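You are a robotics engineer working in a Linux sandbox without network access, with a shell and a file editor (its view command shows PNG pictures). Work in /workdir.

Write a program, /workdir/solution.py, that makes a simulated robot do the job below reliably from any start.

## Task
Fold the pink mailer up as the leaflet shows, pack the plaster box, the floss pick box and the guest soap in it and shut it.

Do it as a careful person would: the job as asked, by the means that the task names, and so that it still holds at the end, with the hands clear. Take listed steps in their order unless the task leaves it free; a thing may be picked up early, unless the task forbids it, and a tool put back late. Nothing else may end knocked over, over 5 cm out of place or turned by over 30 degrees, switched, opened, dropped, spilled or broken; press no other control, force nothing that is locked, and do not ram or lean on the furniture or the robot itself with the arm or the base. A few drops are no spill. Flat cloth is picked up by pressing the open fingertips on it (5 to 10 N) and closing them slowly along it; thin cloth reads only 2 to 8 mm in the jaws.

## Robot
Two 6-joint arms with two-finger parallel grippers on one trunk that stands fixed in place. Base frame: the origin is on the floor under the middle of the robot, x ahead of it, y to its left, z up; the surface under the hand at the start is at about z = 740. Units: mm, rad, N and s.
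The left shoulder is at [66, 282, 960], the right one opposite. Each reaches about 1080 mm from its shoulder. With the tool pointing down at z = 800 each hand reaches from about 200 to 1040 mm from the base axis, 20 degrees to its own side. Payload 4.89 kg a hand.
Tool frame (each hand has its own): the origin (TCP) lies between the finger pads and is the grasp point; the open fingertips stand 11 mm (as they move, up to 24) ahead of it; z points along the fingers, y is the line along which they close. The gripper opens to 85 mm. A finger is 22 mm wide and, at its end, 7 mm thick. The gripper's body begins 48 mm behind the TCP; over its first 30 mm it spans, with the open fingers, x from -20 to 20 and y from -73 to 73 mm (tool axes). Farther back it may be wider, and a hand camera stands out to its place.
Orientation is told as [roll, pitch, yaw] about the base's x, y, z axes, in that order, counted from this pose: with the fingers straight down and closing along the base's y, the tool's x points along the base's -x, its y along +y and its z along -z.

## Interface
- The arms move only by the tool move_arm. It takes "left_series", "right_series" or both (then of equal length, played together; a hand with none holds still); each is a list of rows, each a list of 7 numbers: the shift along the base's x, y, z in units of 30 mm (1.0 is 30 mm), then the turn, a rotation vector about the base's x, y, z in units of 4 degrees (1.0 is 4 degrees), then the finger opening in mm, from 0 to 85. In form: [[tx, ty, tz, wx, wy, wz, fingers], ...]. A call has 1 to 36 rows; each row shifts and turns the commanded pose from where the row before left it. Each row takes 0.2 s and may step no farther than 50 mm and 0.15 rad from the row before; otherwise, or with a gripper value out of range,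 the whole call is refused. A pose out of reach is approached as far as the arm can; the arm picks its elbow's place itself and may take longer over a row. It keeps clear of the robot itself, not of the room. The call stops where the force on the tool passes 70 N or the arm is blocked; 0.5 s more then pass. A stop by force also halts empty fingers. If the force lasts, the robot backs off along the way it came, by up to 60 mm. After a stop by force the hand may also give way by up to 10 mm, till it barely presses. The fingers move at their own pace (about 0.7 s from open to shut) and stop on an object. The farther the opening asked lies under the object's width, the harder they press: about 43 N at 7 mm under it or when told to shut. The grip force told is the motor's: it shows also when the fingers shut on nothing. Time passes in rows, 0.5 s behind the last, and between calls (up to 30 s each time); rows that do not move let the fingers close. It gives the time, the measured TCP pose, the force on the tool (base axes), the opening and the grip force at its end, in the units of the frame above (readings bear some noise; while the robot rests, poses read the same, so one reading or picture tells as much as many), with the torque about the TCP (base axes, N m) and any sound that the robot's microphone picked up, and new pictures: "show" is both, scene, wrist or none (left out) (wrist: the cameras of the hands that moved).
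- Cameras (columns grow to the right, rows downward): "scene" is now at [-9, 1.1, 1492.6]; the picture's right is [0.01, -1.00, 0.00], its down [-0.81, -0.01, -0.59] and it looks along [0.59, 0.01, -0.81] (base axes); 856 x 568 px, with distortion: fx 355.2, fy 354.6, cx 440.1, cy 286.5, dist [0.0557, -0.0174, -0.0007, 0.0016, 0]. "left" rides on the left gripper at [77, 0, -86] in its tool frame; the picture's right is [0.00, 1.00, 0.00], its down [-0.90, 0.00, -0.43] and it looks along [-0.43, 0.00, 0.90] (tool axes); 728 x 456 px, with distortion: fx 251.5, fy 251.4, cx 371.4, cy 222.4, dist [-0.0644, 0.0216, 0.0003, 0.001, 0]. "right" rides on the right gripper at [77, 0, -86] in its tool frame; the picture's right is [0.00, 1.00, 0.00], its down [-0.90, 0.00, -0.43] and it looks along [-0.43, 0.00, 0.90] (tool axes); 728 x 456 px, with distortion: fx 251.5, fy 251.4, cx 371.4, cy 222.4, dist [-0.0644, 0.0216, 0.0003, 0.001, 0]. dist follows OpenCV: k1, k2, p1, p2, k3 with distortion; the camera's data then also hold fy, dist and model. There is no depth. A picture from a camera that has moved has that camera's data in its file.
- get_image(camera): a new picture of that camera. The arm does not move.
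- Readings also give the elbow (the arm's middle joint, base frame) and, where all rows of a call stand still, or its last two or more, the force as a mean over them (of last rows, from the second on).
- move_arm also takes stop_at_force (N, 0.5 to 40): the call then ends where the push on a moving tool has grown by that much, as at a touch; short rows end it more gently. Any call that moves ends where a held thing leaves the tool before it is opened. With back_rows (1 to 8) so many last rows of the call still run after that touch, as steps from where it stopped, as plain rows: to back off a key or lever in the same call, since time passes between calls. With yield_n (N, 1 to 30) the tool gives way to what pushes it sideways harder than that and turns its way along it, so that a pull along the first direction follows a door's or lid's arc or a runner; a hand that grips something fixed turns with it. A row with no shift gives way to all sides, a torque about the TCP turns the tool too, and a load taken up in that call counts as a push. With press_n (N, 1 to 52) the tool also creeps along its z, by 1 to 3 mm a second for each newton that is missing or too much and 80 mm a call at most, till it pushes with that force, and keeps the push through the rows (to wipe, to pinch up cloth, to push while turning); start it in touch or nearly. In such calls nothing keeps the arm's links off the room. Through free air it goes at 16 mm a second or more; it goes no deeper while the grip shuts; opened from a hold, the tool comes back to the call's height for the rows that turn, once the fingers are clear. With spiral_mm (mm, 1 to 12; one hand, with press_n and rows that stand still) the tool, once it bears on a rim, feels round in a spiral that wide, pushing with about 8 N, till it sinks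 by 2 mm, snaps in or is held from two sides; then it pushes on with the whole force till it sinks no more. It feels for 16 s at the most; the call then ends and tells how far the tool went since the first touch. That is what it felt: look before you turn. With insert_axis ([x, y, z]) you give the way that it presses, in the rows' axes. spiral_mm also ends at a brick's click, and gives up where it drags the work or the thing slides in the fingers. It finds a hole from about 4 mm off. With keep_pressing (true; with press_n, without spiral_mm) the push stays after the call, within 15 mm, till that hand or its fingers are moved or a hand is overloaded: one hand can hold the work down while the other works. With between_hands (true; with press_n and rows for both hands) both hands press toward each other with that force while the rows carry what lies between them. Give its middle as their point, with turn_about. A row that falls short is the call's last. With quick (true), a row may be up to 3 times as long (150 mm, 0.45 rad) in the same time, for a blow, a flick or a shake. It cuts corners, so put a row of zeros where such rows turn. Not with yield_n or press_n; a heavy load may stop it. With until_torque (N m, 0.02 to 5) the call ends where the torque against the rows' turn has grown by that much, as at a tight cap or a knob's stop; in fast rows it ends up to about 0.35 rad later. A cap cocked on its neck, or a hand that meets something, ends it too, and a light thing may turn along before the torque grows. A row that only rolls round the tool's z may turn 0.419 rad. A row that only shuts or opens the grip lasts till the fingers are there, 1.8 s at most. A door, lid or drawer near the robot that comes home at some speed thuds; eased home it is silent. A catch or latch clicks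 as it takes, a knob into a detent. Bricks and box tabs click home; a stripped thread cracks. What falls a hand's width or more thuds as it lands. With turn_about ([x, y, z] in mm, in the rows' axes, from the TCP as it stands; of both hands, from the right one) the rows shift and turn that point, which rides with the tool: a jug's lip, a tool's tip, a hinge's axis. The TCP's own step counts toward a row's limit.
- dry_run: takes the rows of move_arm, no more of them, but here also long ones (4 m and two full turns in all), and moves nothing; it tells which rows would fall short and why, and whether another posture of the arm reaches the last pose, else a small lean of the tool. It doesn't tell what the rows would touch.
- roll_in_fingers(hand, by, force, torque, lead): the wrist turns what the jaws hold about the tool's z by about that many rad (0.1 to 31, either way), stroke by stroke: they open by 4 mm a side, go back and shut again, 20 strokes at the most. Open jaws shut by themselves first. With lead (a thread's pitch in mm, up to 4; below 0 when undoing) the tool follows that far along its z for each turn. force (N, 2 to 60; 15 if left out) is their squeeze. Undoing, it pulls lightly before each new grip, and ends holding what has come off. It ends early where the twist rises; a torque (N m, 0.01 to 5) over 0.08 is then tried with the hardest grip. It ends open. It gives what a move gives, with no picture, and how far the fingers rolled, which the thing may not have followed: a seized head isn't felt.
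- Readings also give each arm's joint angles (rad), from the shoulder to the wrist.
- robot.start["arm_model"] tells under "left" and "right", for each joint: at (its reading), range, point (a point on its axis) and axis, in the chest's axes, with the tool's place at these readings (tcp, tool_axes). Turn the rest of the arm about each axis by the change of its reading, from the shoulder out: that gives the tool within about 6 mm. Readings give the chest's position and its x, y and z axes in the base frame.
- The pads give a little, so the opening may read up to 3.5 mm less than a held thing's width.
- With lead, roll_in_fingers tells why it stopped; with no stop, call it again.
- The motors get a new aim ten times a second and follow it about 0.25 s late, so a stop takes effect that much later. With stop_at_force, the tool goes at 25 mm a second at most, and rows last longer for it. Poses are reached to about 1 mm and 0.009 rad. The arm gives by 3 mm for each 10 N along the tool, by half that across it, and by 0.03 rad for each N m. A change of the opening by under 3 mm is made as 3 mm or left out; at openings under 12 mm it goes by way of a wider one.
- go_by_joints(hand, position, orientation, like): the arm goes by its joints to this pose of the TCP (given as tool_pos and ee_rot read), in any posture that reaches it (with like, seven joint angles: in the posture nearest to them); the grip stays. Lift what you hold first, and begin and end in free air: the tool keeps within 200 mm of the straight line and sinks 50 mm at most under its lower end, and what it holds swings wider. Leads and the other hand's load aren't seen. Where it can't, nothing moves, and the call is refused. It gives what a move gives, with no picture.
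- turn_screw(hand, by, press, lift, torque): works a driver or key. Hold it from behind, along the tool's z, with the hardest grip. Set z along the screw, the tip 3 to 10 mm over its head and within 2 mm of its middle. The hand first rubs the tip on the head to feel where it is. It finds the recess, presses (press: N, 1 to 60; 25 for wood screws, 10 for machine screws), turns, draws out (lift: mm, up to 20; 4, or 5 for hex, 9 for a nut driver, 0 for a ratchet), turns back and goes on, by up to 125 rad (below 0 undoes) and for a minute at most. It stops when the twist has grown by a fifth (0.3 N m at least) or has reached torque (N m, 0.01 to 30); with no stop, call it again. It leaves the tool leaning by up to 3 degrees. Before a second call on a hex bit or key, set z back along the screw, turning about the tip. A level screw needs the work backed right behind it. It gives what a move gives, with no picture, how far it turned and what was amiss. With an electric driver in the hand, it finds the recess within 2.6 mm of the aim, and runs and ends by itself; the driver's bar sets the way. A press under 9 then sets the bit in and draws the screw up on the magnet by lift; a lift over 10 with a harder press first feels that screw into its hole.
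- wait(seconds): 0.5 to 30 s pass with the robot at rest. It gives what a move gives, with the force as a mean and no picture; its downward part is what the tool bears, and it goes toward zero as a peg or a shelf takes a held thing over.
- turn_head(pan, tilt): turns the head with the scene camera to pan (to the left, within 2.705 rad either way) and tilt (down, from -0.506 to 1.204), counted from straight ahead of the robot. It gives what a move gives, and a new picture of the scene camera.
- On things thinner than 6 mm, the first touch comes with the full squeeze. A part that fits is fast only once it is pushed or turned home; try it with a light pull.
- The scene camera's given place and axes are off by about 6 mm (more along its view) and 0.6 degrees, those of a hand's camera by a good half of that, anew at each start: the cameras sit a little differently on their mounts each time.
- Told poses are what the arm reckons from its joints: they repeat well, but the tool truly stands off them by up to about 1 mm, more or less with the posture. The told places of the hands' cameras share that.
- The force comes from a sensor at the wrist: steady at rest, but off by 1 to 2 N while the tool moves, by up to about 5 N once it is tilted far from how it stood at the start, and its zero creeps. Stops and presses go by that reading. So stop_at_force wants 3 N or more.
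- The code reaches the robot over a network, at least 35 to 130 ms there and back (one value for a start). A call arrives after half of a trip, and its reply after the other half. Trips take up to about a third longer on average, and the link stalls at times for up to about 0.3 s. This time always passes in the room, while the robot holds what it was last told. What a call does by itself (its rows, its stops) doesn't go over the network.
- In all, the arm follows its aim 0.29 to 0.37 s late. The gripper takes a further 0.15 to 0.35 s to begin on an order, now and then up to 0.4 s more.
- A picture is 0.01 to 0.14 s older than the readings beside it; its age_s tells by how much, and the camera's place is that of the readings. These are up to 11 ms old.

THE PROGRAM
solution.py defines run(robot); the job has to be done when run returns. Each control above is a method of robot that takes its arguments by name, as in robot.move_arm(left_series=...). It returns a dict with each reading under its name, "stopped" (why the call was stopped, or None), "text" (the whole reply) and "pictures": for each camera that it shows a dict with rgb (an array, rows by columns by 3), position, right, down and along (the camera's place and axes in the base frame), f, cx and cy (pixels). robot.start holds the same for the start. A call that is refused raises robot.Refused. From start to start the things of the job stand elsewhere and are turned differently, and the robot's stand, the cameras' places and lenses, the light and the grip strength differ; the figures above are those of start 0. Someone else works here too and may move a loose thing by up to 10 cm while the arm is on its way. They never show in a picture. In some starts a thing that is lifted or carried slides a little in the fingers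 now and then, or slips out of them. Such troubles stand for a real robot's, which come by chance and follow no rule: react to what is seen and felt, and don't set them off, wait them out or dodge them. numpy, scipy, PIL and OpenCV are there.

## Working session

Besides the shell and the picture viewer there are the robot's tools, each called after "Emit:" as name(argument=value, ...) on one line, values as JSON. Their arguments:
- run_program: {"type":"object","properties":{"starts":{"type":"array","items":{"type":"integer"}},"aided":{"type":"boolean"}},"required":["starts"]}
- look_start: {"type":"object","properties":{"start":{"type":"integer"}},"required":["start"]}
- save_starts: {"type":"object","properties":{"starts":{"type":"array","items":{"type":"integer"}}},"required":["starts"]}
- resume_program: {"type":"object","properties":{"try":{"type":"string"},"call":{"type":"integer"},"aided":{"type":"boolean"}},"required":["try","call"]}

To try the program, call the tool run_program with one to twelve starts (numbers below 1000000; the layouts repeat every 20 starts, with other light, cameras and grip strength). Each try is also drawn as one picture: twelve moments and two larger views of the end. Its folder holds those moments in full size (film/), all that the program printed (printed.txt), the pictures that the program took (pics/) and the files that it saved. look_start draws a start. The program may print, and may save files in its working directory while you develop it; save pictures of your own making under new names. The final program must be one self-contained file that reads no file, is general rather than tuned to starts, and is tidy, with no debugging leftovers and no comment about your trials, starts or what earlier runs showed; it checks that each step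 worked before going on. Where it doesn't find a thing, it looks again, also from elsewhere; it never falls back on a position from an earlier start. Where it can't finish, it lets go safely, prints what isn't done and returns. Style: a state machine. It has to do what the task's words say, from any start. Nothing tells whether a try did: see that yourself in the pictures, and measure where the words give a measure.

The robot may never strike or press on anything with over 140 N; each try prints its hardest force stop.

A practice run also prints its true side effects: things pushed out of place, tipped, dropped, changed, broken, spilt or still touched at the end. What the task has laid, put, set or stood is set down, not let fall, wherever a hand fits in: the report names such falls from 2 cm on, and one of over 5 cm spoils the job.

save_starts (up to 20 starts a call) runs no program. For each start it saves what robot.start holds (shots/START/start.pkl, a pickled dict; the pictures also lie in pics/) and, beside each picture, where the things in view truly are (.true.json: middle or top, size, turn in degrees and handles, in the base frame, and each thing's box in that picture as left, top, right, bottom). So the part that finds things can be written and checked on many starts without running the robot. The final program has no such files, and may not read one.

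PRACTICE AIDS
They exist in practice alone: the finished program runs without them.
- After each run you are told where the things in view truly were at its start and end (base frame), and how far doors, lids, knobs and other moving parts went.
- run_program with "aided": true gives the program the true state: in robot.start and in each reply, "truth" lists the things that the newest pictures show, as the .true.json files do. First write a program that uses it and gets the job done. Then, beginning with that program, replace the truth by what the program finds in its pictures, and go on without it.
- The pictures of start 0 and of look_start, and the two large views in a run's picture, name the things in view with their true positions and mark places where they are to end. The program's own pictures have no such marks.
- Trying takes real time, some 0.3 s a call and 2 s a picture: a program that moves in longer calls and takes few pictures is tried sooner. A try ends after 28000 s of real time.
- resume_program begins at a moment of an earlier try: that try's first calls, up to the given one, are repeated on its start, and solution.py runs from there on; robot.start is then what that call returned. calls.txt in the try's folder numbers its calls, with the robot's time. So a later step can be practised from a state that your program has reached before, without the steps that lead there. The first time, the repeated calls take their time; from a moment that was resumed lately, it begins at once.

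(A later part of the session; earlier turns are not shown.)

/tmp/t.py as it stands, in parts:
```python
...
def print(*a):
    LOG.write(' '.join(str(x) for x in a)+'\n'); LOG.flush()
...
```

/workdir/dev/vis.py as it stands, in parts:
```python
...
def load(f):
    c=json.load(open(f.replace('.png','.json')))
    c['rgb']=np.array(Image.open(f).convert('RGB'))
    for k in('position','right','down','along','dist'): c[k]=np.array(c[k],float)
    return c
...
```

```bash
cd /workdir; cat dev/fake.py dev/kin.py dev/last.sh dev/mont.py dev/vis.py; ls runs | tail -20; ls runs/016*360* | head -30
```

```text
"""offline reach check: python3 dev/fake.py solution.py start"""
import sys,pickle,json,os,numpy as np
sys.path.insert(0,'/workdir/dev')
from kin import Arm,R0
from scipy.spatial.transform import Rotation as Rot
def segd(p,q,r,s):
    t=np.linspace(0,1,9)[:,None]; a=p+(q-p)*t; b=r+(s-r)*t
    return np.linalg.norm(a[:,None]-b[None],axis=2).min()
class Fake:
    class Refused(Exception): pass
    def __init__(s,n):
        s.start=pickle.load(open('/workdir/shots/%d/start.pkl'%(n%20),'rb'))
        s.truth=json.load(open('/workdir/shots/%d/pics/000_scene.true.json'%(n%20)))['things']
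        s.start['truth']=s.truth
        s.arm={h:Arm(s.start,h) for h in('left','right')}; s.q={h:s.arm[h].at.copy() for h in s.arm}
        s.p={h:np.array(s.start[h+'_tool_pos'],float) for h in s.arm}; s.R={h:Rot.from_euler('xyz',s.start[h+'_ee_rot']).as_matrix()@R0 for h in s.arm}
        s.o={h:85. for h in s.arm}; s.t=0; s.n=0; s.F={h:np.zeros(3) for h in s.arm}; s.trace=[]
    def reply(s,stopped=None):
        s.n+=1
        r={'stopped':stopped,'text':'','clock':s.t,'truth':s.truth,'pictures':{}}
        for h in s.arm:
            r[h+'_tool_pos']=s.p[h].copy(); r[h+'_ee_rot']=Rot.from_matrix(s.R[h]@R0.T).as_euler('xyz'); r[h+'_opening']=s.o[h]; r[h+'_force']=s.F[h]; r[h+'_finger_force']=0
        return r
    def get_image(s,camera): s.t+=.1; return s.reply()
    def wait(s,seconds): s.t+=seconds; return s.reply()
    def caps(s,h):
        t,R,P,Ax=s.arm[h].fk(s.q[h]); z=R[:,2]
        return [('grip',t-z*60,t-z*140,42),('cam',t-z*95+R[:,0]*60,t-z*95+R[:,0]*88,22),('link',t-z*55+R[:,1]*50,t-z*55-R[:,1]*50,20),('tip',t+z*8,t-z*30,14),
                ('w3',t-z*140,t-z*290,42),('w2',t-z*242,P[4]+(P[4]-(t-z*242))*.4,42),('w1',P[4],P[3],42),('fore',P[3],P[2],45)]
    def move_arm(s,left_series=None,right_series=None,stop_at_force=None,quick=False,**k):
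        ser={h:v for h,v in(('left',left_series),('right',right_series)) if v}
        n=len(next(iter(ser.values()))); assert n<=36; bad=set()
        if stop_at_force: n=min(n,max(1,n//2))
        for i in range(n):
            for h,v in ser.items():
                r=np.array(v[i]); m=3 if quick else 1
                assert np.linalg.norm(r[:3])*30<=50*m and np.radians(np.linalg.norm(r[3:6])*4)<=.15*m and 0<=r[6]<=85,r
                s.p[h]=s.p[h]+r[:3]*30; s.R[h]=Rot.from_rotvec(np.radians(r[3:6]*4)).as_matrix()@s.R[h]; s.o[h]=r[6]
                if np.linalg.norm(r[:2])>1e-6: s.F[h]=-np.r_[r[:2],0]/np.linalg.norm(r[:2])*10
                a=s.arm[h]; q,ok=a.ik(s.p[h],s.R[h],s.q[h])
                if not ok: bad.add(h+' unreachable')
                if np.abs(q-s.q[h]).max()>.45*m: bad.add(h+' jump')
                s.q[h]=q
                for j in range(6):
                    if not a.rng[j,0]+.08<q[j]<a.rng[j,1]-.1: bad.add('%s joint%d'%(h,j))
                if abs(np.sin(q[4]))<.25: bad.add(h+' singular')
                for nm,p,e,rad in s.caps(h):
                    if nm not in('tip',) and min(p[2],e[2])-rad*(.8 if nm in('grip','link') else 1)<744: bad.add('%s %s low'%(h,nm))
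            for a in s.caps('left'):
                for b in s.caps('right'):
                    if segd(a[1],a[2],b[1],b[2])<a[3]+b[3]+12: bad.add('near %s-%s'%(a[0],b[0]))
            s.trace.append({h:(s.p[h].copy(),s.R[h].copy(),s.o[h],s.q[h].copy()) for h in s.arm})
        s.t+=n*.2+.65
        if bad: print('call',s.n+1,sorted(bad),{h:(s.p[h].round().tolist(),s.q[h].round(2).tolist()) for h in ser})
        return s.reply('as was asked' if stop_at_force else None)
if __name__=='__main__':
    src=open(sys.argv[1]).read(); n=int(sys.argv[2]); os.makedirs('/tmp/f_start%d'%n,exist_ok=True); os.chdir('/tmp/f_start%d'%n)
    g={}; exec(compile(src,'solution','exec'),g); f=Fake(n); g['run'](f); print('calls',f.n,'time',round(f.t))
import numpy as np, pickle
from scipy.spatial.transform import Rotation as Rot
R0=np.diag([-1.,1,-1])
class Arm:
    def __init__(s,start,h):
        m=start['arm_model'][h]; s.keep=[0,1,3,4,5,6]
        c=np.array([0,0,960.])
        s.at=np.array(m['at'])[s.keep]; s.rng=np.array(m['range'])[s.keep]
        s.pt=np.array(m['point'])[s.keep]+c; s.ax=np.array(m['axis'])[s.keep]
        s.tcp=np.array(m['tcp'])+c; s.R=np.array(m['tool_axes']).T
    def fk(s,q):
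        R=np.eye(3); t=np.zeros(3); P=[];Ax=[]
        for i in range(6):
            p=R@s.pt[i]+t; a=R@s.ax[i]; P.append(p); Ax.append(a)
            Ri=Rot.from_rotvec(a/np.linalg.norm(a)*(q[i]-s.at[i])).as_matrix()
            R=Ri@R; t=Ri@(t-p)+p
        return R@s.tcp+t,R@s.R,np.array(P),np.array(Ax)
    def ik(s,p,R,q=None):
        q=s.at.copy() if q is None else q.copy()
        for it in range(100):
            t,Rq,P,Ax=s.fk(q)
            e=np.r_[(p-t)/300,Rot.from_matrix(R@Rq.T).as_rotvec()]
            if np.linalg.norm(e)<1e-4: return q,True
            J=np.r_[np.cross(Ax,t-P).T/300,Ax.T]
            dq=J.T@np.linalg.solve(J@J.T+1e-4*np.eye(6),e)
            q+=dq*min(1,0.3/np.abs(dq).max())
        return q,False
if __name__=='__main__':
    np.set_printoptions(precision=2,suppress=True)
    st=pickle.load(open('/workdir/shots/0/start.pkl','rb'))
    L=Arm(st,'left')
    print(L.rng)
    print(L.ik(np.array([349.5,341.1,779.3]),R0))
    print(L.ik(np.array([322,371.5,791.]),R0))
    print(L.ik(np.array([317,371.5,770.]),R0))
    Rl=Rot.from_rotvec([0,-np.radians(20),0]).as_matrix()@R0
    for p in ([506-160,286,754],[506-100,286,800],[506-28,286,777],[506-21,297,854]):
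        q,ok=L.ik(np.array(p,float)-Rl[:,2]*24,Rl); print(p,q,ok,L.fk(q)[2][3:].round().tolist())
#!/bin/bash
# last.sh [n] : logs of the last n runs
for d in $(ls -d /workdir/runs/* | tail -${1:-1}); do echo "== $d $(stat -c %y $d/solution.py | cut -c12-19) - $(stat -c %y $d/log.txt | cut -c12-19)"; cat $d/log.txt; done; date +%T
import sys
from PIL import Image, ImageDraw
# usage: mont.py out cols scale rot files...
out,cols,sc,rot=sys.argv[1],int(sys.argv[2]),float(sys.argv[3]),int(sys.argv[4])
ims=[]
for f in sys.argv[5:]:
    im=Image.open(f).convert('RGB')
    if rot: im=im.rotate(rot,expand=True)
    im=im.resize((int(im.width*sc),int(im.height*sc)),Image.LANCZOS)
    ImageDraw.Draw(im).text((3,3),f.split('/')[-1],fill=(255,255,0))
    ims.append(im)
w=max(i.width for i in ims);h=max(i.height for i in ims)
W=Image.new('RGB',(w*cols,h*((len(ims)+cols-1)//cols)))
for k,im in enumerate(ims): W.paste(im,((k%cols)*w,(k//cols)*h))
W.save(out)
import numpy as np, json, cv2
from PIL import Image
def load(f):
    c=json.load(open(f.replace('.png','.json')))
    c['rgb']=np.array(Image.open(f).convert('RGB'))
    for k in('position','right','down','along','dist'): c[k]=np.array(c[k],float)
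    return c
def project(c,P):
    d=np.asarray(P,float)-c['position']
    z=d@c['along']; z=np.where(z<1e-3,1e-3,z); x=d@c['right']/z; y=d@c['down']/z
    k1,k2,p1,p2,k3=c['dist']; r2=x*x+y*y; s=1+k1*r2+k2*r2**2+k3*r2**3
    xd=x*s+2*p1*x*y+p2*(r2+2*x*x); yd=y*s+p1*(r2+2*y*y)+2*p2*x*y
    u=c['f']*xd+c['cx']; v=c['fy']*yd+c['cy']
    u=np.where(r2>4,-1000,u)
    return np.stack([u,v],-1)
def rect(c,x0,x1,y0,y1,z,res):
    xs=np.arange(x1,x0,-res); ys=np.arange(y1,y0,-res)
    X,Y=np.meshgrid(xs,ys,indexing='ij')
    uv=project(c,np.stack([X,Y,np.full_like(X,z)],-1)).astype(np.float32)
    return cv2.remap(c['rgb'],uv[...,0],uv[...,1],cv2.INTER_CUBIC),uv
014_start160
014_start180
014_start20
014_start200
014_start220
014_start40
014_start60
014_start80
015_start240
015_start260
015_start280
015_start300
015_start320
015_start340
016_start360
016_start380
016_start400
016_start420
016_start440
016_start460
calls.txt
film
film.png
log.txt
pics
printed.txt
solution.py
```

```bash
cd /workdir && cat /tmp/t6.py; echo ------; cat /tmp/t3.py; echo -----; cat runs/016*360*/log.txt 2>/dev/null | cut -c1-220 | head -170
```

```text
import sys,json,pickle,time
from PIL import Image
exec(''.join(open('/workdir/src/'+f).read() for f in('a_head.py','b_model.py','c_sight.py','d_room.py')))
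np.set_printoptions(precision=1,suppress=True,linewidth=200)
tiles=[]
for s in range(20):
    r=pickle.load(open(f'/workdir/shots/{s}/start.pkl','rb'))
    T={t['name']:t for t in json.load(open(f'/workdir/shots/{s}/pics/000_scene.true.json'))['things']}; m=T['pink mailer']
    mount={k:np.zeros(6) for k in MOUNT_DOUBT}; t0=time.time()
    P={k:Picture(k,v,mount).learn_table(vec(550,100,740)) for k,v in r['pictures'].items()}
    st,d,n2=fit_mailer(list(P.values()),flat_state(*m['centre'][:2],740,m['yaw']+90),dict(x=.5,y=.5,yaw=.3),reaches=(25,16,9,4,2.5),calibrate=True)
    tv=TopView(P['scene'],740); room=Room(tv,st); out='%2d edge %d'%(s,-room.value(room.inland,vec(0,250)[None])[0])
    im=tv.layer(np.asarray(P['scene'].data['rgb'])).copy(); bad=(room.clearance<0)|(room.inland<0); im[bad]=im[bad]//2+np.uint8([0,0,110])
    needs=['flap','front','fold']
    for i,need in enumerate(needs):
        here=vec(st['x'],st['y'])
        if abs(st['yaw'])<3 and room.margin(need,here[None])[0]>3: continue
        site=room.best_site(needs[i:]); rt=room.route(st,site)
        out+=' | %s %s m%.0f via%s'%(need,site,room.margin(need,site[None])[0],rt[0].round())
        for q,col in zip(rt,((90,90,90),((255,0,0),(0,160,0),(255,255,0))[i])):
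            cs,_=cv2.findContours(tv.footprint(flat_state(q[0],q[1],0,q[2])) if need=='flap' else tv.footprint({**flat_state(q[0],q[1],0,q[2]),'back':58}),0,1); cv2.drawContours(im,cs,-1,col,1)
        st.update(x=site[0],y=site[1],yaw=0,back=58)
    out+=' %.1fs\n   '%(time.time()-t0)
    for nm,col in(('plaster box','blue'),('floss pick box','green'),('guest soap','yellow')):
        t=T[nm]; size=np.array(t['size']); c=TopView(P['scene'],757).find_patch(col)
        if c is None: out+=' NONE'; continue
        f,yaw,mt=fit_block(P['scene'],size,vec(*c,744),20)
        out+=' %s s%s%+.0f %.2f/%.2f'%(col[0],f[:2]-t['centre'][:2],wrapped(yaw-t['yaw'],180),mt,colour_share(P['scene'],col,size,f,yaw))
        px=P['right'].project(f)
        if 40<px[1]<300:
            f,yaw,mt=fit_block(P['right'],size,f,16); out+=' r%s%+.0f %.2f/%.2f'%(f[:2]-t['centre'][:2],wrapped(yaw-t['yaw'],180),mt,colour_share(P['right'],col,size,f,yaw))
    print(out)
    im=im[30:290,30:420][::-1,::-1].copy(); cv2.putText(im,str(s),(5,20),0,0.7,(255,255,0),2); tiles.append(im)
Image.fromarray(np.vstack([np.hstack(tiles[i*4:i*4+4]) for i in range(5)])).save('/tmp/m.png')
------
import sys,json,pickle,time,collections,glob,re
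from PIL import Image
exec(open('/workdir/src/a_head.py').read()+open('/workdir/src/b_model.py').read()+open('/workdir/src/c_sight.py').read())
sys.path.insert(0,'/workdir/dev'); from vis import load
np.set_printoptions(precision=1,suppress=True,linewidth=200)
LONG={'F':'front','B':'back','lid':'lid','flap':'flap'}
for h in HANDS:
    for a,b in dict(be='back ear',fe='front ear',lw='wing',ow='wall',wt='ridge',iw='lining').items(): LONG[h[0]+a]=h+' '+b
d='/workdir/runs/'+sys.argv[1]
fs=sorted(glob.glob(d+'/pics/*.png')); mount={k:np.zeros(6) for k in MOUNT_DOUBT}
pic=lambda f:Picture(f[:-4].split('_')[-1],load(f),mount).learn_table(vec(510,310,740))
st=flat_state(506,311,740,0); fit_mailer([pic(f) for f in fs[:3]],st,dict(x=.4,y=.4,yaw=.3),reaches=(20,14,8,4,2.5),calibrate=True); print(mount)
groups=[]
for f in fs[3:]:
    n=int(f.split('/')[-1][:3])
    if groups and groups[-1][0]==n-1: groups[-1][0]=n; groups[-1][1].append(f)
    else: groups.append([n,[f]])
lines=[l for l in open(d+'/log.txt') if l.startswith('  #')]
print(len(lines),len(groups)); rng=np.random.default_rng(0); tiles=[]
gi=0
for l in lines:
    m=re.search(r't=\d+ (.*) M(\d+),(\d+),(-?\d+)(.*)',l); tag=m[1]; st.update(x=float(m[2]),y=float(m[3]),yaw=float(m[4]))
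    for k,v in re.findall(r'(\w+)=(-?\d+)',m[5]): st[LONG[k]]=float(v)
    g=groups[gi][1]
    if tag=='palm' and len(g)>1: groups[gi][1]=g[1:]; continue
    gi+=1
    if not any(k in tag for k in('rest','lifted','held','pressed','right','boxed','ridge','swap','end','pushed','back 1')): continue
    P=[pic(f) for f in g]; t0=time.time()
    s0={k:v+(rng.normal()*3 if k in PANELS and abs(v)>3 and not any(w in k for w in('wall','ridge','lining')) else 0) for k,v in st.items()}; s0['x']+=7; s0['y']-=6; s0['yaw']+=1.5
    doubt=dict(x=10,y=10,yaw=3,**{k:5 for k in PANELS if k!='floor' and s0[k]!=st[k]})
    s1,sc=search_mailer(P,s0,15,3,(-3,-1.5,0,1.5,3))
    s2,left,n=fit_mailer(P,s1,doubt)
    e=lambda s:vec(*[s[k]-st[k] for k in('x','y','yaw')])
    print('%-12s'%tag,''.join(p.camera[0] for p in P),e(s1),e(s2),vec(left['x'],left['y'],left['yaw']),n,' '.join('%s%+.0f/%.0f'%(''.join(w[0] for w in k.split()) if ' ' in k else k,s2[k]-st[k],left[k]) for k in doubt if k in PANELS and left[k]<3),'%.1fs'%(time.time()-t0))
    for p in P:
        im=p.data['rgb'].copy(); fr=panel_frames(s2)
        for q in p.outline(fr)[2]: cv2.circle(im,tuple(np.int32(q)),1,(0,0,255),-1)
        for q in p.find_edges(fr,3)[2]: cv2.circle(im,tuple(np.int32(q)),1,(0,255,0),-1)
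        if p.camera=='scene': c=np.int32(p.project(vec(510,310,780))); im=cv2.resize(im[max(0,c[1]-100):c[1]+80,c[0]-145:c[0]+145],(400,250))
        im=cv2.resize(im,(400,250),interpolation=cv2.INTER_AREA); cv2.putText(im,tag,(5,15),0,.5,(255,255,0)); tiles.append(im)
tiles+=[tiles[0]*0]*(-len(tiles)%5)
Image.fromarray(np.vstack([np.hstack(tiles[i:i+5]) for i in range(0,len(tiles),5)])).save('/tmp/l.png')
-----
8 arc 3/0.2 12/0.3 12/0.3 17/0.3 l tip[-117.1  -34.1   59.7] e[-2.6  1.3  2.3] F[-13.5   2.3  10.8] 
  #11 t=23 front lifted M510,311,0 F=22
16 arc 6/0.9 14/2.3 l tip[305.3 -34.2  61.5] e[1.7 0.3 3.6] F[ 7.1 -0.9  6.3] 
  #22 t=42 lifted M509,311,0 flap=27
  #24 t=48 back 1 M509,311,0 B=121 flap=38 lid=10
26 back 2 l tip[16.7  0.2 33.7] e[ 5.4  0.1 10.1] F[ 9.1  0.9 26.6] 
  #28 t=66 waited M509,311,0 B=152 lbe=-44 lid=1 rbe=-44
  #31 t=73 back rest M509,311,0 B=90 flap=28 rbe=-20
32 front over l tip[-22.1 -70.1  36.6] e[-3.1 -0.1  4.9] F[-14.5   2.   17.7] 
  #34 t=83 waited M510,311,0 F=148 lfe=-28 rfe=-28
  #39 t=92 front rest M510,311,0 F=86 lbe=-20 rfe=-11
  #43 t=96 front held M511,311,0 B=88 F=90
44 ear l tip[39.8 58.4 18.8] e[-0.5  0.  -1.1] F[-0.7 -0.9 -1. ] 
  #45 t=102 ear in M510,312,0 B=78 lbe=155 lfe=-11
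  #47 t=104 ear rest M510,312,0 lbe=85
48 repush l tip[64.8 68.8 51.6] e[-0.  -0.1 -0.8] F[ 3.4 -0.3  1.3] 
  #50 t=108 repush M510,312,0 B=92
  #53 t=112 repushed M510,312,0 B=90
54 ear l tip[-40.3  58.   20.2] e[-0.1 -0.4  0.3] F[ 1.3  0.2 -1.5] 
  #55 t=118 ear in M511,312,0 B=89 lbe=98 lfe=165
  #57 t=120 ear rest M511,312,0 B=88 lbe=85 lfe=90
62 arc 3/0.3 10/0.8 l tip[ -0.3 226.8  64.7] e[0.4 0.8 2.1] F[0.9 4.6 4.3] 
  #63 t=133 side lifted M511,312,0 liw=45 lwt=13
64 side up l tip[-18.5 137.2 119.5] e[-0.5 -0.3  0.2] F[-0.3  1.1  1.5] o49.9 
  #66 t=138 side up M511,311,0 liw=54 low=60
67 roll 136 l tip[-18.2  77.5  44.6] e[-0.3 -0.5  0.7] F[-0.3 -0.1  2.2] o44.2 
  #69 t=142 roll 136 M511,311,0 lbe=90 liw=124 low=90 lwt=11
70 pinch l tip[-17.2  95.1  21.9] e[ 0.7 -0.5  4.7] F[-0.8 -2.4 14.9] o9.3 
  #71 t=145 pinch M511,311,0 liw=120 low=90 lwt=59
72 loose l tip[-17.4  94.2  16.7] e[-0.1 -0.9 -0.5] F[-2.   0.9  0.4] o10.2 
73 palm l tip[-16.4  95.    9.2] e[0. 0. 0.] F[ 0.8 -0.3  0.4] o9.3 stopped in row 4 (left hand): the held thing left the tool; the commanded pose is now the measured one
  #74 t=148 palm M512,311,0 liw=110 low=90 lwt=70
  #81 t=158 pressed M512,311,0 liw=111 low=90 lwt=69
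82 pinch l tip[-18.2  95.2  16.6] e[-0.3 -0.5 -0.6] F[-0.2 -2.9  0.5] o9.3 
83 loose l tip[-18.6  94.7  17.1] e[-0.4 -0.5 -0.1] F[-0.6 -1.5  0.2] o10.2 
   !! 84 ['heard: click, click']
84 palm l tip[-17.3  95.5   6.5] e[0. 0. 0.] F[-6.9 -1.6 35.5] o9.9 
  #85 t=166 palm M512,311,0 liw=88 low=90 lwt=92
  #87 t=166 pressed M512,311,0 liw=88 low=90 lwt=92
88 hold l tip[-17.5  95.9   6.3] e[0. 0. 0.] F[-1.1  0.  13.4] o9.6 
  #92 t=175 right M511,312,0 liw=86 lwt=95
93 ear r tip[ 40.1 -58.9  19.8] e[-0.2 -0.6 -0.3] F[-0.4 -0.8 -1. ] 
  #94 t=180 ear in M512,312,0 rbe=160
  #96 t=182 ear rest M511,312,0 rbe=85
97 ear r tip[-40.2 -59.6  20.4] e[ 0.1 -1.3  0.4] F[ 0.8 -1.2 -1. ] 
  #98 t=187 ear in M510,312,-1 B=89 rbe=99 rfe=159
  #100 t=189 ear rest M510,312,-1 rbe=85 rfe=84
106 arc 2/0.3 7/0.4 9/0.4 r tip[   1.  -225.2   64.3] e[ 0.4 -1.   1.4] F[-0.8 -5.5  4.9] 
  #107 t=204 side lifted M510,314,0 riw=46 rwt=12
108 side up r tip[ -18.1 -137.6  119.6] e[-0.1 -0.2  0.3] F[ 0.  -1.   1.7] o49.9 
  #110 t=209 side up M509,312,0 rbe=88 rfe=88 row=66
111 roll 136 r tip[-17.9 -78.3  43.2] e[ 0.1 -0.5 -0.8] F[-0.8 -0.2  1. ] o44.5 
  #113 t=213 roll 136 M509,312,0 rbe=90 rfe=90 riw=116 row=89 rwt=21
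114 pinch r tip[-17.8 -94.9  22.7] e[0.1 0.5 5.5] F[-2.6 -1.  11.9] o9.3 
  #115 t=216 pinch M508,312,0 riw=120 row=90 rwt=59
116 loose r tip[-17.9 -94.5  17. ] e[-0.1  0.5 -0.2] F[0.1 0.3 0. ] o10.9 
   !! 117 ['heard: click, click']
117 palm r tip[-16.8 -93.    7.2] e[0. 0. 0.] F[-2.1 -1.   2.7] o18.2 stopped in row 4 (right hand): the held thing left the tool; the commanded pose is now the measured one
  #118 t=220 palm M508,312,0 riw=89 row=90 rwt=90
  #120 t=220 pressed M508,312,0 riw=89 row=90 rwt=90
  #124 t=226 boxed M508,311,1 lwt=93
126 ridge l tip[-17.6 107.5  75.4] e[0. 0. 0.] F[-2.1 -0.6 29.8] o57.9 
  #128 t=231 ridge M508,312,1 tilt2 
129 flap 94 r tip[ -2.7 -33.7 207.6] e[-0.5 -3.6 14.9] F[ -3.3 -13.3  24.2] o22.1 
  #131 t=237 flap 94 M509,312,1 flap=59 lid=9 llw=-2
   (again from row 6 of 6)
133 flap over r tip[  7.7 -29.5 159.9] e[-0.6  0.4 -0.8] F[-0.4 -0.1  3.7] o13.4 
  #135 t=240 flap over M509,312,1 flap=128 lid=5
  #138 t=243 flap rest M509,312,1 tilt1 flap=69 lid=1
139 wing 79 r tip[  52.6 -101.   121. ] e[ 1.1  0.2 -1. ] F[ 1.2 -2.6 -0.4] o60.5 
  #141 t=248 wing 79 M509,312,0 tilt2 B=91 rlw=70
142 wing in r tip[ 58.1 -42.8 120.1] e[ 0.8  0.7 -1.8] F[-0.5 -1.4 -1.2] o11.5 
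  #144 t=250 wing in M509,312,0 tilt2 B=90 lid=-1 rlw=168 rwt=89
  #147 t=252 wing rest M509,312,0 tilt1 rlw=88
150 ridge r tip[ -17.5 -105.1   75.1] e[0. 0. 0.] F[-2.3 -4.  23.1] o57.9 
   (again from row 1 of 1)
  #155 t=269 swap M509,312,0 riw=91
156 wing 79 l tip[ 51.2 101.7 122.5] e[-0.5  0.6  0.5] F[ 1.   2.  -3.2] o60.5 
  #158 t=274 wing 79 M509,312,1 lid=3 llw=76
159 wing in l tip[ 56.6  43.7 122.5] e[-0.8  0.2  0.6] F[-0.9 -0.3 -1.3] o12.2 
  #161 t=277 wing in M509,312,1 lid=-2 llw=169
  #164 t=279 wing rest M509,312,1 llw=93
165 straddle l tip[ 39.3  14.3 182.9] e[-1.  -0.8  1.8] F[-0.9  0.4  2.9] o46.1 
  #167 t=285 straddle M509,312,1 flap=109 lid=0
168 lid 48 l tip[-19.7  14.4 123.8] e[-0.8 -0.6  1.3] F[-1.4 -0.1  1.6] o52.8 
  #170 t=288 lid 48 M509,312,1 flap=112 lid=45
171 lid 63 l tip[-21.8  14.2  99.8] e[-1.2 -0.9  2.8] F[-2.7  0.4  5. ] o63.7 
  #173 t=290 lid 63 M509,313,1 lid=58
174 lid 89 l tip[-78.9  14.8  69.1] e[-0.6 -0.3  1.8] F[-0.2 -1.5  2.2] 
  #176 t=293 lid 89 M508,313,1 flap=94 lid=86
177 home l tip[-79.1  14.7  61.1] e[-0.8 -0.3  1.8] F[0.4 0.4 1.4] 
  #179 t=295 home M508,313,1 flap=89 lid=91
  #182 t=297 let go M508,313,1 B=91
   (again from row 1 of 1)
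  #187 t=303 end M509,313,1 
```

View /workdir/start0/pics/000_scene.png

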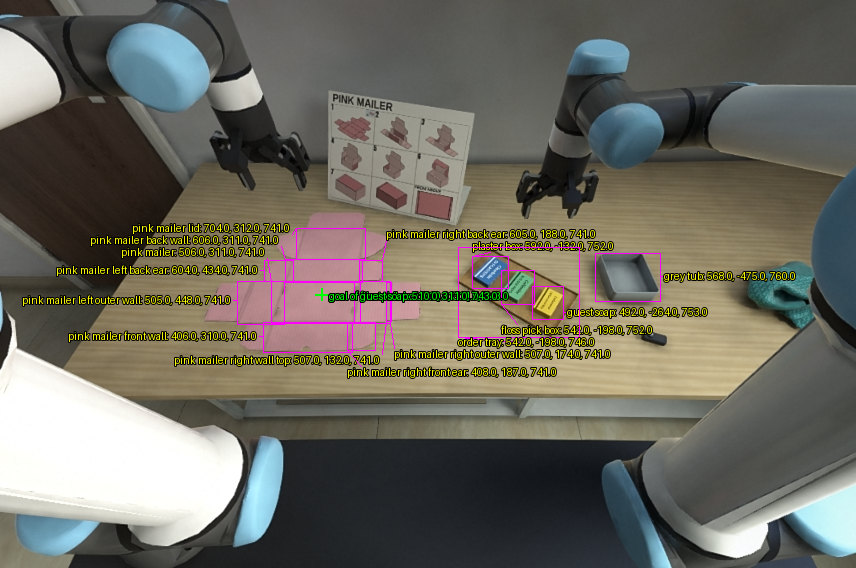

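```bash
cd /workdir && python3 /tmp/t6.py 2>&1 | cut -c1-260; python3 - <<'E'
import json
for s in range(20):
    T={t['name']:t for t in json.load(open(f'/workdir/shots/{s}/pics/000_scene.true.json'))['things']}
    m=T['pink mailer']
    print(s,m['centre'][:2],m['yaw']+90,[(T[n]['centre'][:2],T[n]['yaw']) for n in('plaster box','floss pick box','guest soap')])
T=json.load(open(f'/workdir/shots/0/pics/000_scene.true.json'))
for t in T['things']: print(t)
E
```

```text
 0 edge 276 | flap [460. 230.] m16 via[483. 270.   0.] 0.6s
    b s[2.5 1. ]-1 0.96/0.81 r[-0.5  4. ]-1 0.96/0.53 g s[2.  1.5]+0 1.00/0.95 r[-0.5  4. ]-1 0.98/0.84 y s[1. 2.]-2 0.93/0.98 r[-1.  4.]-1 0.90/0.99
 1 edge 280 | flap [470. 255.] m16 via[472. 277. -14.] | fold [500. 295.] m23 via[485. 275.   0.] 0.7s
    b s[3.5 0. ]+2 0.83/0.79 r[1.5 0.5]+1 0.96/0.76 g s[1.5 0. ]+0 0.94/0.94 r[0. 1.]+0 0.94/0.11 y s[1.5 1. ]+1 0.99/0.92 r[-2.5  1.5]+0 0.93/1.00
 2 edge 280 | flap [460. 245.] m14 via[469. 299.  -7.] 0.6s
    b s[0.5 1. ]+0 1.00/0.89 r[-1.  3.]+0 0.94/0.86 g s[1.5 0.5]+1 0.99/0.92 r[-0.5  1. ]+0 0.98/0.33 y s[-0.5  1.5]+0 0.96/0.77 r[-0.5  1.5]+0 0.98/0.63
 3 edge 278 | flap [470. 230.] m24 via[486. 241. -23.] 0.6s
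    b s[2. 0.]+0 1.00/0.83 r[-1.   1.5]-1 0.96/0.83 g s[1. 1.]+0 0.98/0.95 y s[0. 2.]-1 0.97/0.92
 4 edge 328 | flap [510. 275.] m11 via[493. 300.   4.] 0.5s
    b s[2. 0.]+2 0.96/0.86 r[-1.   0.5]+0 0.91/0.74 g s[2.5 0. ]+0 0.96/0.95 r[0. 2.]+0 0.92/0.92 y s[0.5 0. ]-1 0.95/0.91 r[-1.   1.5]+0 0.95/0.45
 5 edge 228 | flap [420. 190.] m19 via[418. 195.  -0.] | fold [500. 245.] m43 via[460. 218.   0.] 0.7s
    b s[ 0.5 -0.5]+0 0.92/0.40 g s[ 0.5 -1.5]-1 0.99/0.96 y s[-1.  0.]+0 0.94/0.15
 6 edge 282 | flap [480. 235.] m22 via[482. 186. -19.] 0.6s
    b s[2. 0.]+0 0.98/0.73 r[-2.5  1. ]-1 0.99/0.49 g s[2. 0.]-1 0.95/0.91 r[-2.   1.5]-1 0.91/0.57 y s[1.5 0.5]+0 0.98/0.96 r[-1.  2.]+0 0.93/0.10
 7 edge 376 | flap [555. 245.] m15 via[551. 251.  10.] | fold [500. 270.] m22 via[528. 258.   0.] 0.7s
    b s[0.5 0. ]-1 0.92/0.73 r[ 2.5 -1. ]+0 0.92/0.27 g s[-0.5  1. ]+0 0.96/0.95 r[ 0. -1.]+0 0.99/0.87 y s[0. 1.]-1 0.98/0.91 r[-2.  2.]-1 0.97/0.97
 8 edge 326 | flap [510. 115.] m15 via[506.  97. -18.] | fold [500. 240.] m26 via[505. 178.   0.] 0.7s
    b s[ 2. -1.]-1 0.91/0.80 r[-0.5  1. ]+0 0.99/0.36 g s[1.5 0. ]+2 0.89/0.91 r[0. 1.]+0 0.97/0.66 y s[0.5 1. ]+0 0.97/0.86 r[-1.5  2.5]+0 0.93/0.99
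 9 edge 276 | flap [480. 245.] m22 via[449. 217.   6.] 0.6s
    b s[2.5 0.5]+0 0.96/0.90 r[1.  2.5]+0 0.87/0.71 g s[3. 1.]+1 0.99/0.97 r[1.5 3. ]+0 0.98/0.65 y s[2. 2.]+0 1.00/0.98 r[1. 4.]+0 0.98/0.99
10 edge 228 | flap [415. 190.] m13 via[411. 199.  -0.] | fold [460. 230.] m15 via[438. 210.   0.] 0.7s
    b s[2.  1.5]+1 0.99/0.85 r[0. 1.]-1 0.84/0.76 g s[2.  1.5]+0 1.00/0.96 y s[2.  1.5]+1 1.00/0.94
11 edge 228 | flap [400. 285.] m22 via[394. 270.  -0.] | front [500. 245.] m47 via[450. 265.   0.] 0.7s
    b s[4.  0.5]-1 0.97/0.34 g s[4. 0.]-1 0.97/0.91 y s[3.  0.5]+0 0.97/0.99 r[-1.5  3. ]+0 0.91/0.90
12 edge 277 | flap [495. 245.] m24 via[464. 180.  22.] 0.5s
    b s[0.5 0.5]+0 0.98/0.82 r[-1.5  2.5]+0 0.93/0.77 g s[1. 1.]+0 0.96/0.94 y s[-1.  1.]+0 0.90/0.10
13 edge 228 | flap [405. 270.] m24 via[404. 255. -16.] | front [500. 290.] m22 via[452. 280.   0.] 0.6s
    b s[0.  1.5]+1 0.93/0.84 g s[0. 1.]+0 1.00/0.98 y s[-1.5  1. ]-1 1.00/1.00
14 edge 420 | flap [505. 245.] m23 via[528. 254.  13.] | front [610. 245.] m22 via[528. 245.   0.] | fold [510. 245.] m25 via[530. 245.   0.] 0.8s
    b s[0. 1.]-1 0.98/0.81 r[-1.5  0.5]+0 0.99/0.15 g s[-1.   1.5]-1 0.83/0.94 r[-2.  1.]+0 1.00/0.66 y s[0.5 1. ]-1 0.99/0.91 r[-1.  2.]+0 0.90/0.96
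15 edge 276 | flap [455. 240.] m11 via[454. 191.  17.] 0.6s
    b s[1.5 0. ]-1 0.96/0.43 g s[0.5 1. ]+0 1.00/0.94 y s[0. 0.]-1 0.97/0.99 r[-1.   2.5]+0 0.93/0.92
16 edge 276 | flap [465. 210.] m21 via[448. 205.  -7.] 0.6s
    b s[3.5 1.5]+0 0.98/0.79 r[-1.5  2. ]-1 1.00/0.77 g s[2.5 1. ]+0 0.95/0.91 y s[2. 1.]+0 0.97/0.35
17 edge 326 | front [520. 245.] m26 via[488. 190.  -1.] 0.5s
    b s[2.  0.5]+1 0.97/0.76 r[-1.5  3. ]+0 0.95/0.76 g s[1.  0.5]+1 0.97/0.91 r[-1.  2.]+0 0.96/0.26 y s[0.5 1. ]+3 0.92/0.97 r[0.  2.5]+0 0.97/0.91
18 edge 332 | flap [525. 245.] m21 via[538. 250.   8.] 0.5s
    b s[3.5 2.5]+1 0.93/0.62 r[-2.5  3. ]+0 0.90/0.85 g s[3. 2.]+0 0.97/0.85 NONE
19 edge 328 | flap [515. 290.] m24 via[505. 253.   2.] 0.6s
    b s[0. 2.]+0 0.96/0.82 g s[0.5 1. ]+0 1.00/0.94 r[-2.5  1. ]+0 0.97/1.00 y s[0.  1.5]-3 0.96/0.99 r[-1.5  0.5]-1 0.98/0.15
0 [506.0, 311.0] 0.0 [([592.0, -132.0], 140.0), ([542.0, -198.0], 143.0), ([492.0, -264.0], 146.0)]
1 [474.0, 300.0] -29.0 [([683.0, -106.0], 86.0), ([600.0, -105.0], 89.0), ([517.0, -105.0], 92.0)]
2 [477.0, 353.0] -13.0 [([499.0, -156.0], -63.0), ([571.0, -114.0], -60.0), ([643.0, -73.0], -57.0)]
3 [503.0, 253.0] -47.0 [([618.0, -148.0], 124.0), ([552.0, -198.0], 127.0), ([485.0, -248.0], 130.0)]
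4 [536.0, 266.0] 7.0 [([583.0, -224.0], -16.0), ([601.0, -143.0], -13.0), ([620.0, -62.0], -10.0)]
5 [415.0, 141.0] -9.0 [([349.0, -177.0], 166.0), ([333.0, -258.0], 169.0), ([317.0, -340.0], 172.0)]
6 [484.0, 138.0] -38.0 [([554.0, -440.0], -15.0), ([572.0, -359.0], -12.0), ([589.0, -278.0], -9.0)]
7 [547.0, 258.0] 20.0 [([600.0, -263.0], 41.0), ([543.0, -203.0], 44.0), ([485.0, -143.0], 47.0)]
8 [501.0, 79.0] -37.0 [([631.0, -389.0], 44.0), ([570.0, -332.0], 47.0), ([510.0, -276.0], 50.0)]
9 [418.0, 189.0] 12.0 [([536.0, -193.0], -68.0), ([611.0, -158.0], -65.0), ([686.0, -123.0], -62.0)]
10 [407.0, 208.0] -17.0 [([595.0, -202.0], 77.0), ([513.0, -188.0], 80.0), ([431.0, -174.0], 83.0)]
11 [388.0, 195.0] -19.0 [([365.0, -170.0], -123.0), ([437.0, -211.0], -120.0), ([509.0, -253.0], -117.0)]
12 [432.0, 116.0] 45.0 [([514.0, -257.0], 82.0), ([431.0, -251.0], 85.0), ([349.0, -244.0], 88.0)]
13 [404.0, 240.0] -31.0 [([514.0, -75.0], 176.0), ([513.0, -158.0], 179.0), ([511.0, -241.0], -178.0)]
14 [550.0, 263.0] 25.0 [([694.0, -301.0], 27.0), ([653.0, -229.0], 30.0), ([611.0, -157.0], 33.0)]
15 [453.0, 141.0] 35.0 [([366.0, -138.0], -121.0), ([440.0, -177.0], -118.0), ([513.0, -215.0], -115.0)]
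16 [432.0, 201.0] -14.0 [([565.0, -166.0], 109.0), ([488.0, -196.0], 112.0), ([410.0, -226.0], 115.0)]
17 [455.0, 136.0] -3.0 [([517.0, -246.0], -118.0), ([593.0, -280.0], -115.0), ([668.0, -315.0], -112.0)]
18 [551.0, 194.0] 16.0 [([570.0, -156.0], 104.0), ([491.0, -181.0], 107.0), ([412.0, -205.0], 110.0)]
19 [495.0, 216.0] 4.0 [([494.0, -277.0], -85.0), ([576.0, -265.0], -82.0), ([658.0, -254.0], -79.0)]
{'name': 'pink mailer', 'centre': [506.0, 311.0, 741.0], 'size': [196.0, 123.0, 3.0], 'yaw': -90.0, 'tilt': 0, 'foot_top_z': [740.0, 743.0], 'box': [271, 281, 360, 323]}
{'name': 'plaster box', 'centre': [592.0, -132.0, 752.0], 'size': [90.0, 50.0, 17.0], 'yaw': 140.0, 'tilt': 0, 'foot_top_z': [744.0, 761.0], 'box': [472, 256, 508, 288]}
{'name': 'pink mailer inside', 'top': [510.0, 311.0, 743.0], 'size': [152.0, 96.0], 'yaw': -90.0}
{'name': 'floss pick box', 'centre': [542.0, -198.0, 752.0], 'size': [85.0, 48.0, 17.0], 'yaw': 143.0, 'tilt': 0, 'foot_top_z': [744.0, 761.0], 'box': [501, 270, 534, 304]}
{'name': 'guest soap', 'centre': [492.0, -264.0, 753.0], 'size': [75.0, 46.0, 18.0], 'yaw': 146.0, 'tilt': 0, 'foot_top_z': [744.0, 762.0], 'box': [532, 286, 563, 319]}
{'name': 'order tray', 'centre': [542.0, -198.0, 746.0], 'size': [150.0, 270.0, 12.0], 'yaw': 143.0, 'tilt': 0, 'foot_top_z': [740.0, 752.0], 'box': [458, 247, 579, 337]}
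{'name': 'pink mailer back wall', 'centre': [606.0, 311.0, 741.0], 'moves': 'turns', 'axis': [0.01, -1.0, 0.0], 'pivot': [567.0, 311.0, 741.0], 'now': -0.0, 'shut_open': [90.0, 0.0], 'box': [285, 259, 362, 282]}
{'name': 'grey tub', 'centre': [568.0, -475.0, 760.0], 'size': [110.0, 130.0, 40.0], 'yaw': -90.0, 'tilt': 0, 'foot_top_z': [740.0, 780.0], 'box': [595, 253, 660, 301]}
{'name': 'pink mailer right back ear', 'centre': [605.0, 188.0, 741.0], 'handles': [[601.0, 167.0, 741.0]], 'moves': 'turns', 'axis': [-1.0, -0.01, 0.0], 'pivot': [607.0, 216.0, 741.0], 'now': 0.0, 'shut_open': [90.0, 0.0], 'box': [359, 260, 382, 281]}
{'name': 'pink mailer right outer wall', 'centre': [507.0, 174.0, 741.0], 'moves': 'turns', 'axis': [-1.0, -0.01, 0.0], 'pivot': [506.0, 212.0, 741.0], 'now': -0.0, 'shut_open': [90.0, 0.0], 'box': [354, 281, 390, 323]}
{'name': 'pink mailer front wall', 'centre': [406.0, 310.0, 741.0], 'moves': 'turns', 'axis': [-0.01, 1.0, 0.0], 'pivot': [444.0, 310.0, 741.0], 'now': 0.0, 'shut_open': [90.0, 0.0], 'box': [263, 322, 352, 352]}
{'name': 'pink mailer left back ear', 'centre': [604.0, 434.0, 741.0], 'handles': [[600.0, 456.0, 741.0]], 'moves': 'turns', 'axis': [1.0, 0.01, 0.0], 'pivot': [606.0, 406.0, 741.0], 'now': 0.0, 'shut_open': [90.0, 0.0], 'box': [264, 260, 293, 281]}
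{'name': 'pink mailer left outer wall', 'centre': [505.0, 448.0, 741.0], 'moves': 'turns', 'axis': [1.0, 0.01, 0.0], 'pivot': [505.0, 409.0, 741.0], 'now': 0.0, 'shut_open': [90.0, 0.0], 'box': [237, 281, 284, 324]}
{'name': 'pink mailer lid', 'centre': [704.0, 312.0, 741.0], 'moves': 'turns', 'axis': [0.01, -1.0, 0.0], 'pivot': [644.0, 311.0, 741.0], 'now': 0.0, 'shut_open': [90.0, 0.0], 'box': [296, 228, 365, 259]}
{'name': 'pink mailer right wall top', 'centre': [507.0, 132.0, 741.0], 'moves': 'turns', 'axis': [-1.0, -0.01, 0.0], 'pivot': [507.0, 135.0, 741.0], 'now': 0.0, 'shut_open': [90.0, 0.0], 'box': [386, 282, 391, 321]}
{'name': 'pink mailer right front ear', 'centre': [408.0, 187.0, 741.0], 'handles': [[412.0, 166.0, 741.0]], 'moves': 'turns', 'axis': [-1.0, -0.01, 0.0], 'pivot': [406.0, 215.0, 741.0], 'now': -0.0, 'shut_open': [90.0, 0.0], 'box': [347, 322, 375, 350]}
```

```bash
cd /workdir && cat runs/016_start360/printed.txt | head; sed -n 1,12p runs/016_start360/calls.txt | cut -c1-300; sed -n 70,90p runs/016_start360/calls.txt | cut -c1-300; python3 - <<'E'
import pickle
r=pickle.load(open('/workdir/shots/0/start.pkl','rb'))
print(r.keys()); print(r['text'] if 'text' in r else '')
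print({k:v for k,v in r['pictures']['left'].items() if k!='rgb'})
E
for d in runs/016*; do echo $d; grep -E "HARD|again|!!|held thing" $d/log.txt | cut -c1-200; done
```

```text
1 3.5 s move_arm
2 4.8 s move_arm
3 6.9 s move_arm
4 10.2 s move_arm
5 11.8 s move_arm
6 13.2 s move_arm
7 14.7 s move_arm
8 18.2 s move_arm
9 23.4 s move_arm
10 23.5 s get_image
11 23.6 s get_image
12 26.1 s move_arm
70 144.6 s move_arm
71 144.7 s get_image
72 146.8 s move_arm
73 148.1 s move_arm
74 148.1 s get_image
75 150.2 s wait
76 152.3 s wait
77 154.3 s wait
78 156.4 s wait
79 158.4 s wait
80 158.5 s get_image
81 158.5 s get_image
82 162.7 s move_arm
83 164.3 s move_arm
84 165.8 s move_arm
85 165.9 s get_image
86 166.0 s get_image
87 166.0 s get_image
88 167.9 s move_arm
89 170.2 s move_arm
90 174.9 s move_arm
dict_keys(['stopped', 'text', 'clock', 'left_tool_pos', 'left_ee_rot', 'left_force', 'left_wrist_torque', 'left_opening', 'left_finger_force', 'left_joint angles', 'left_elbow', 'right_tool_pos', 'right_ee_rot', 'right_force', 'right_wrist_torque', 'right_opening', 'right_finger_force', 'right_joint angles', 'right_elbow', 'chest position', 'chest axes', 'head pan, tilt', 'pictures', 'arm_model'])
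clock: 0.0
left_tool_pos: [546.3, 305.6, 1068.5]
left_ee_rot: [0.0, 0.0, 0.0]
left_force: [0.0, 0.0, 0.0]
left_wrist_torque: [0.0, 0.0, 0.0]
left_opening: 85.1
left_finger_force: 0.0
left_joint angles: [-0.04, -0.009, 0.0, 1.772, 1.763, 1.571, -0.04]
left_elbow: [57.1, 413.0, 1385.0]
right_tool_pos: [566.6, -224.8, 981.3]
right_ee_rot: [0.0, -0.002, 0.0]
right_force: [0.0, 0.0, 0.0]
right_wrist_torque: [0.0, 0.0, 0.0]
right_opening: 85.1
right_finger_force: 0.0
right_joint angles: [0.119, 0.157, 0.0, 1.826, 1.983, 1.571, 0.117]
right_elbow: [124.8, -404.9, 1380.0]
chest position: [0.1, 0.1, 959.9]
chest axes: [[1.0, 0.0, 0.0], [0.0, 1.0, 0.0], [0.0, 0.0, 1.0]]
head pan, tilt: [0.014, 0.935]
{'position': array([ 469.1,  305.7, 1155.6]), 'right': array([-1.3e-03,  1.0e+00, -7.0e-04]), 'down': array([0.9027, 0.0015, 0.4302]), 'along': array([ 4.302e-01, -1.000e-04, -9.027e-01]), 'f': 251.5, 'cx': 371.4, 'cy': 222.4, 'fy': 251.4, 'dist': array([-0.0644,  0.0216,  0.0003,  0.001 ,  0.    ]), 'model': 'radial', 'age_s': 0.119}
runs/016_start360
73 palm l tip[-16.4  95.    9.2] e[0. 0. 0.] F[ 0.8 -0.3  0.4] o9.3 stopped in row 4 (left hand): the held thing left the tool; the commanded pose is now the measured one
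   !! 84 ['heard: click, click']
   !! 117 ['heard: click, click']
117 palm r tip[-16.8 -93.    7.2] e[0. 0. 0.] F[-2.1 -1.   2.7] o18.2 stopped in row 4 (right hand): the held thing left the tool; the commanded pose is now the measured one
   (again from row 6 of 6)
   (again from row 1 of 1)
   (again from row 1 of 1)
runs/016_start380
   HARD 6 stopped in row 4 (left hand): the force on the tool passed i
   (again from row 2 of 4)
runs/016_start400
   !! 68 ['heard: click, click']
   (again from row 13 of 13)
103 palm r tip[-15.7 -94.3  10.6] e[0. 0. 0.] F[-0.7 -0.6  1.9] o13.6 stopped in row 4 (right hand): the held thing left the tool; the commanded pose is now the measured one
114 palm r tip[-19.  -95.7  10.8] e[0. 0. 0.] F[ 0.5  1.1 -1.3] o9.5 stopped in row 3 (right hand): the held thing left the tool; the commanded pose is now the measured one
runs/016_start420
   !! 74 ['heard: click, click']
74 palm l tip[-16.6  95.6   7.9] e[0. 0. 0.] F[ 1.9  1.4 -1.6] o9.6 stopped in row 4 (left hand): the held thing left the tool; the commanded pose is now the measured one
108 palm r tip[-17.9 -94.5   9.7] e[0. 0. 0.] F[ 1.6  1.2 -0.2] o9.3 stopped in row 4 (right hand): the held thing left the tool; the commanded pose is now the measured one
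   !! 119 ['heard: click, click']
   (again from row 6 of 6)
   (again from row 1 of 1)
   (again from row 1 of 1)
runs/016_start440
   !! 77 ['heard: click, click']
   (again from row 13 of 13)
   !! 114 ['heard: click, click']
   (again from row 6 of 6)
   (again from row 1 of 1)
   (again from row 4 of 7)
runs/016_start460
```

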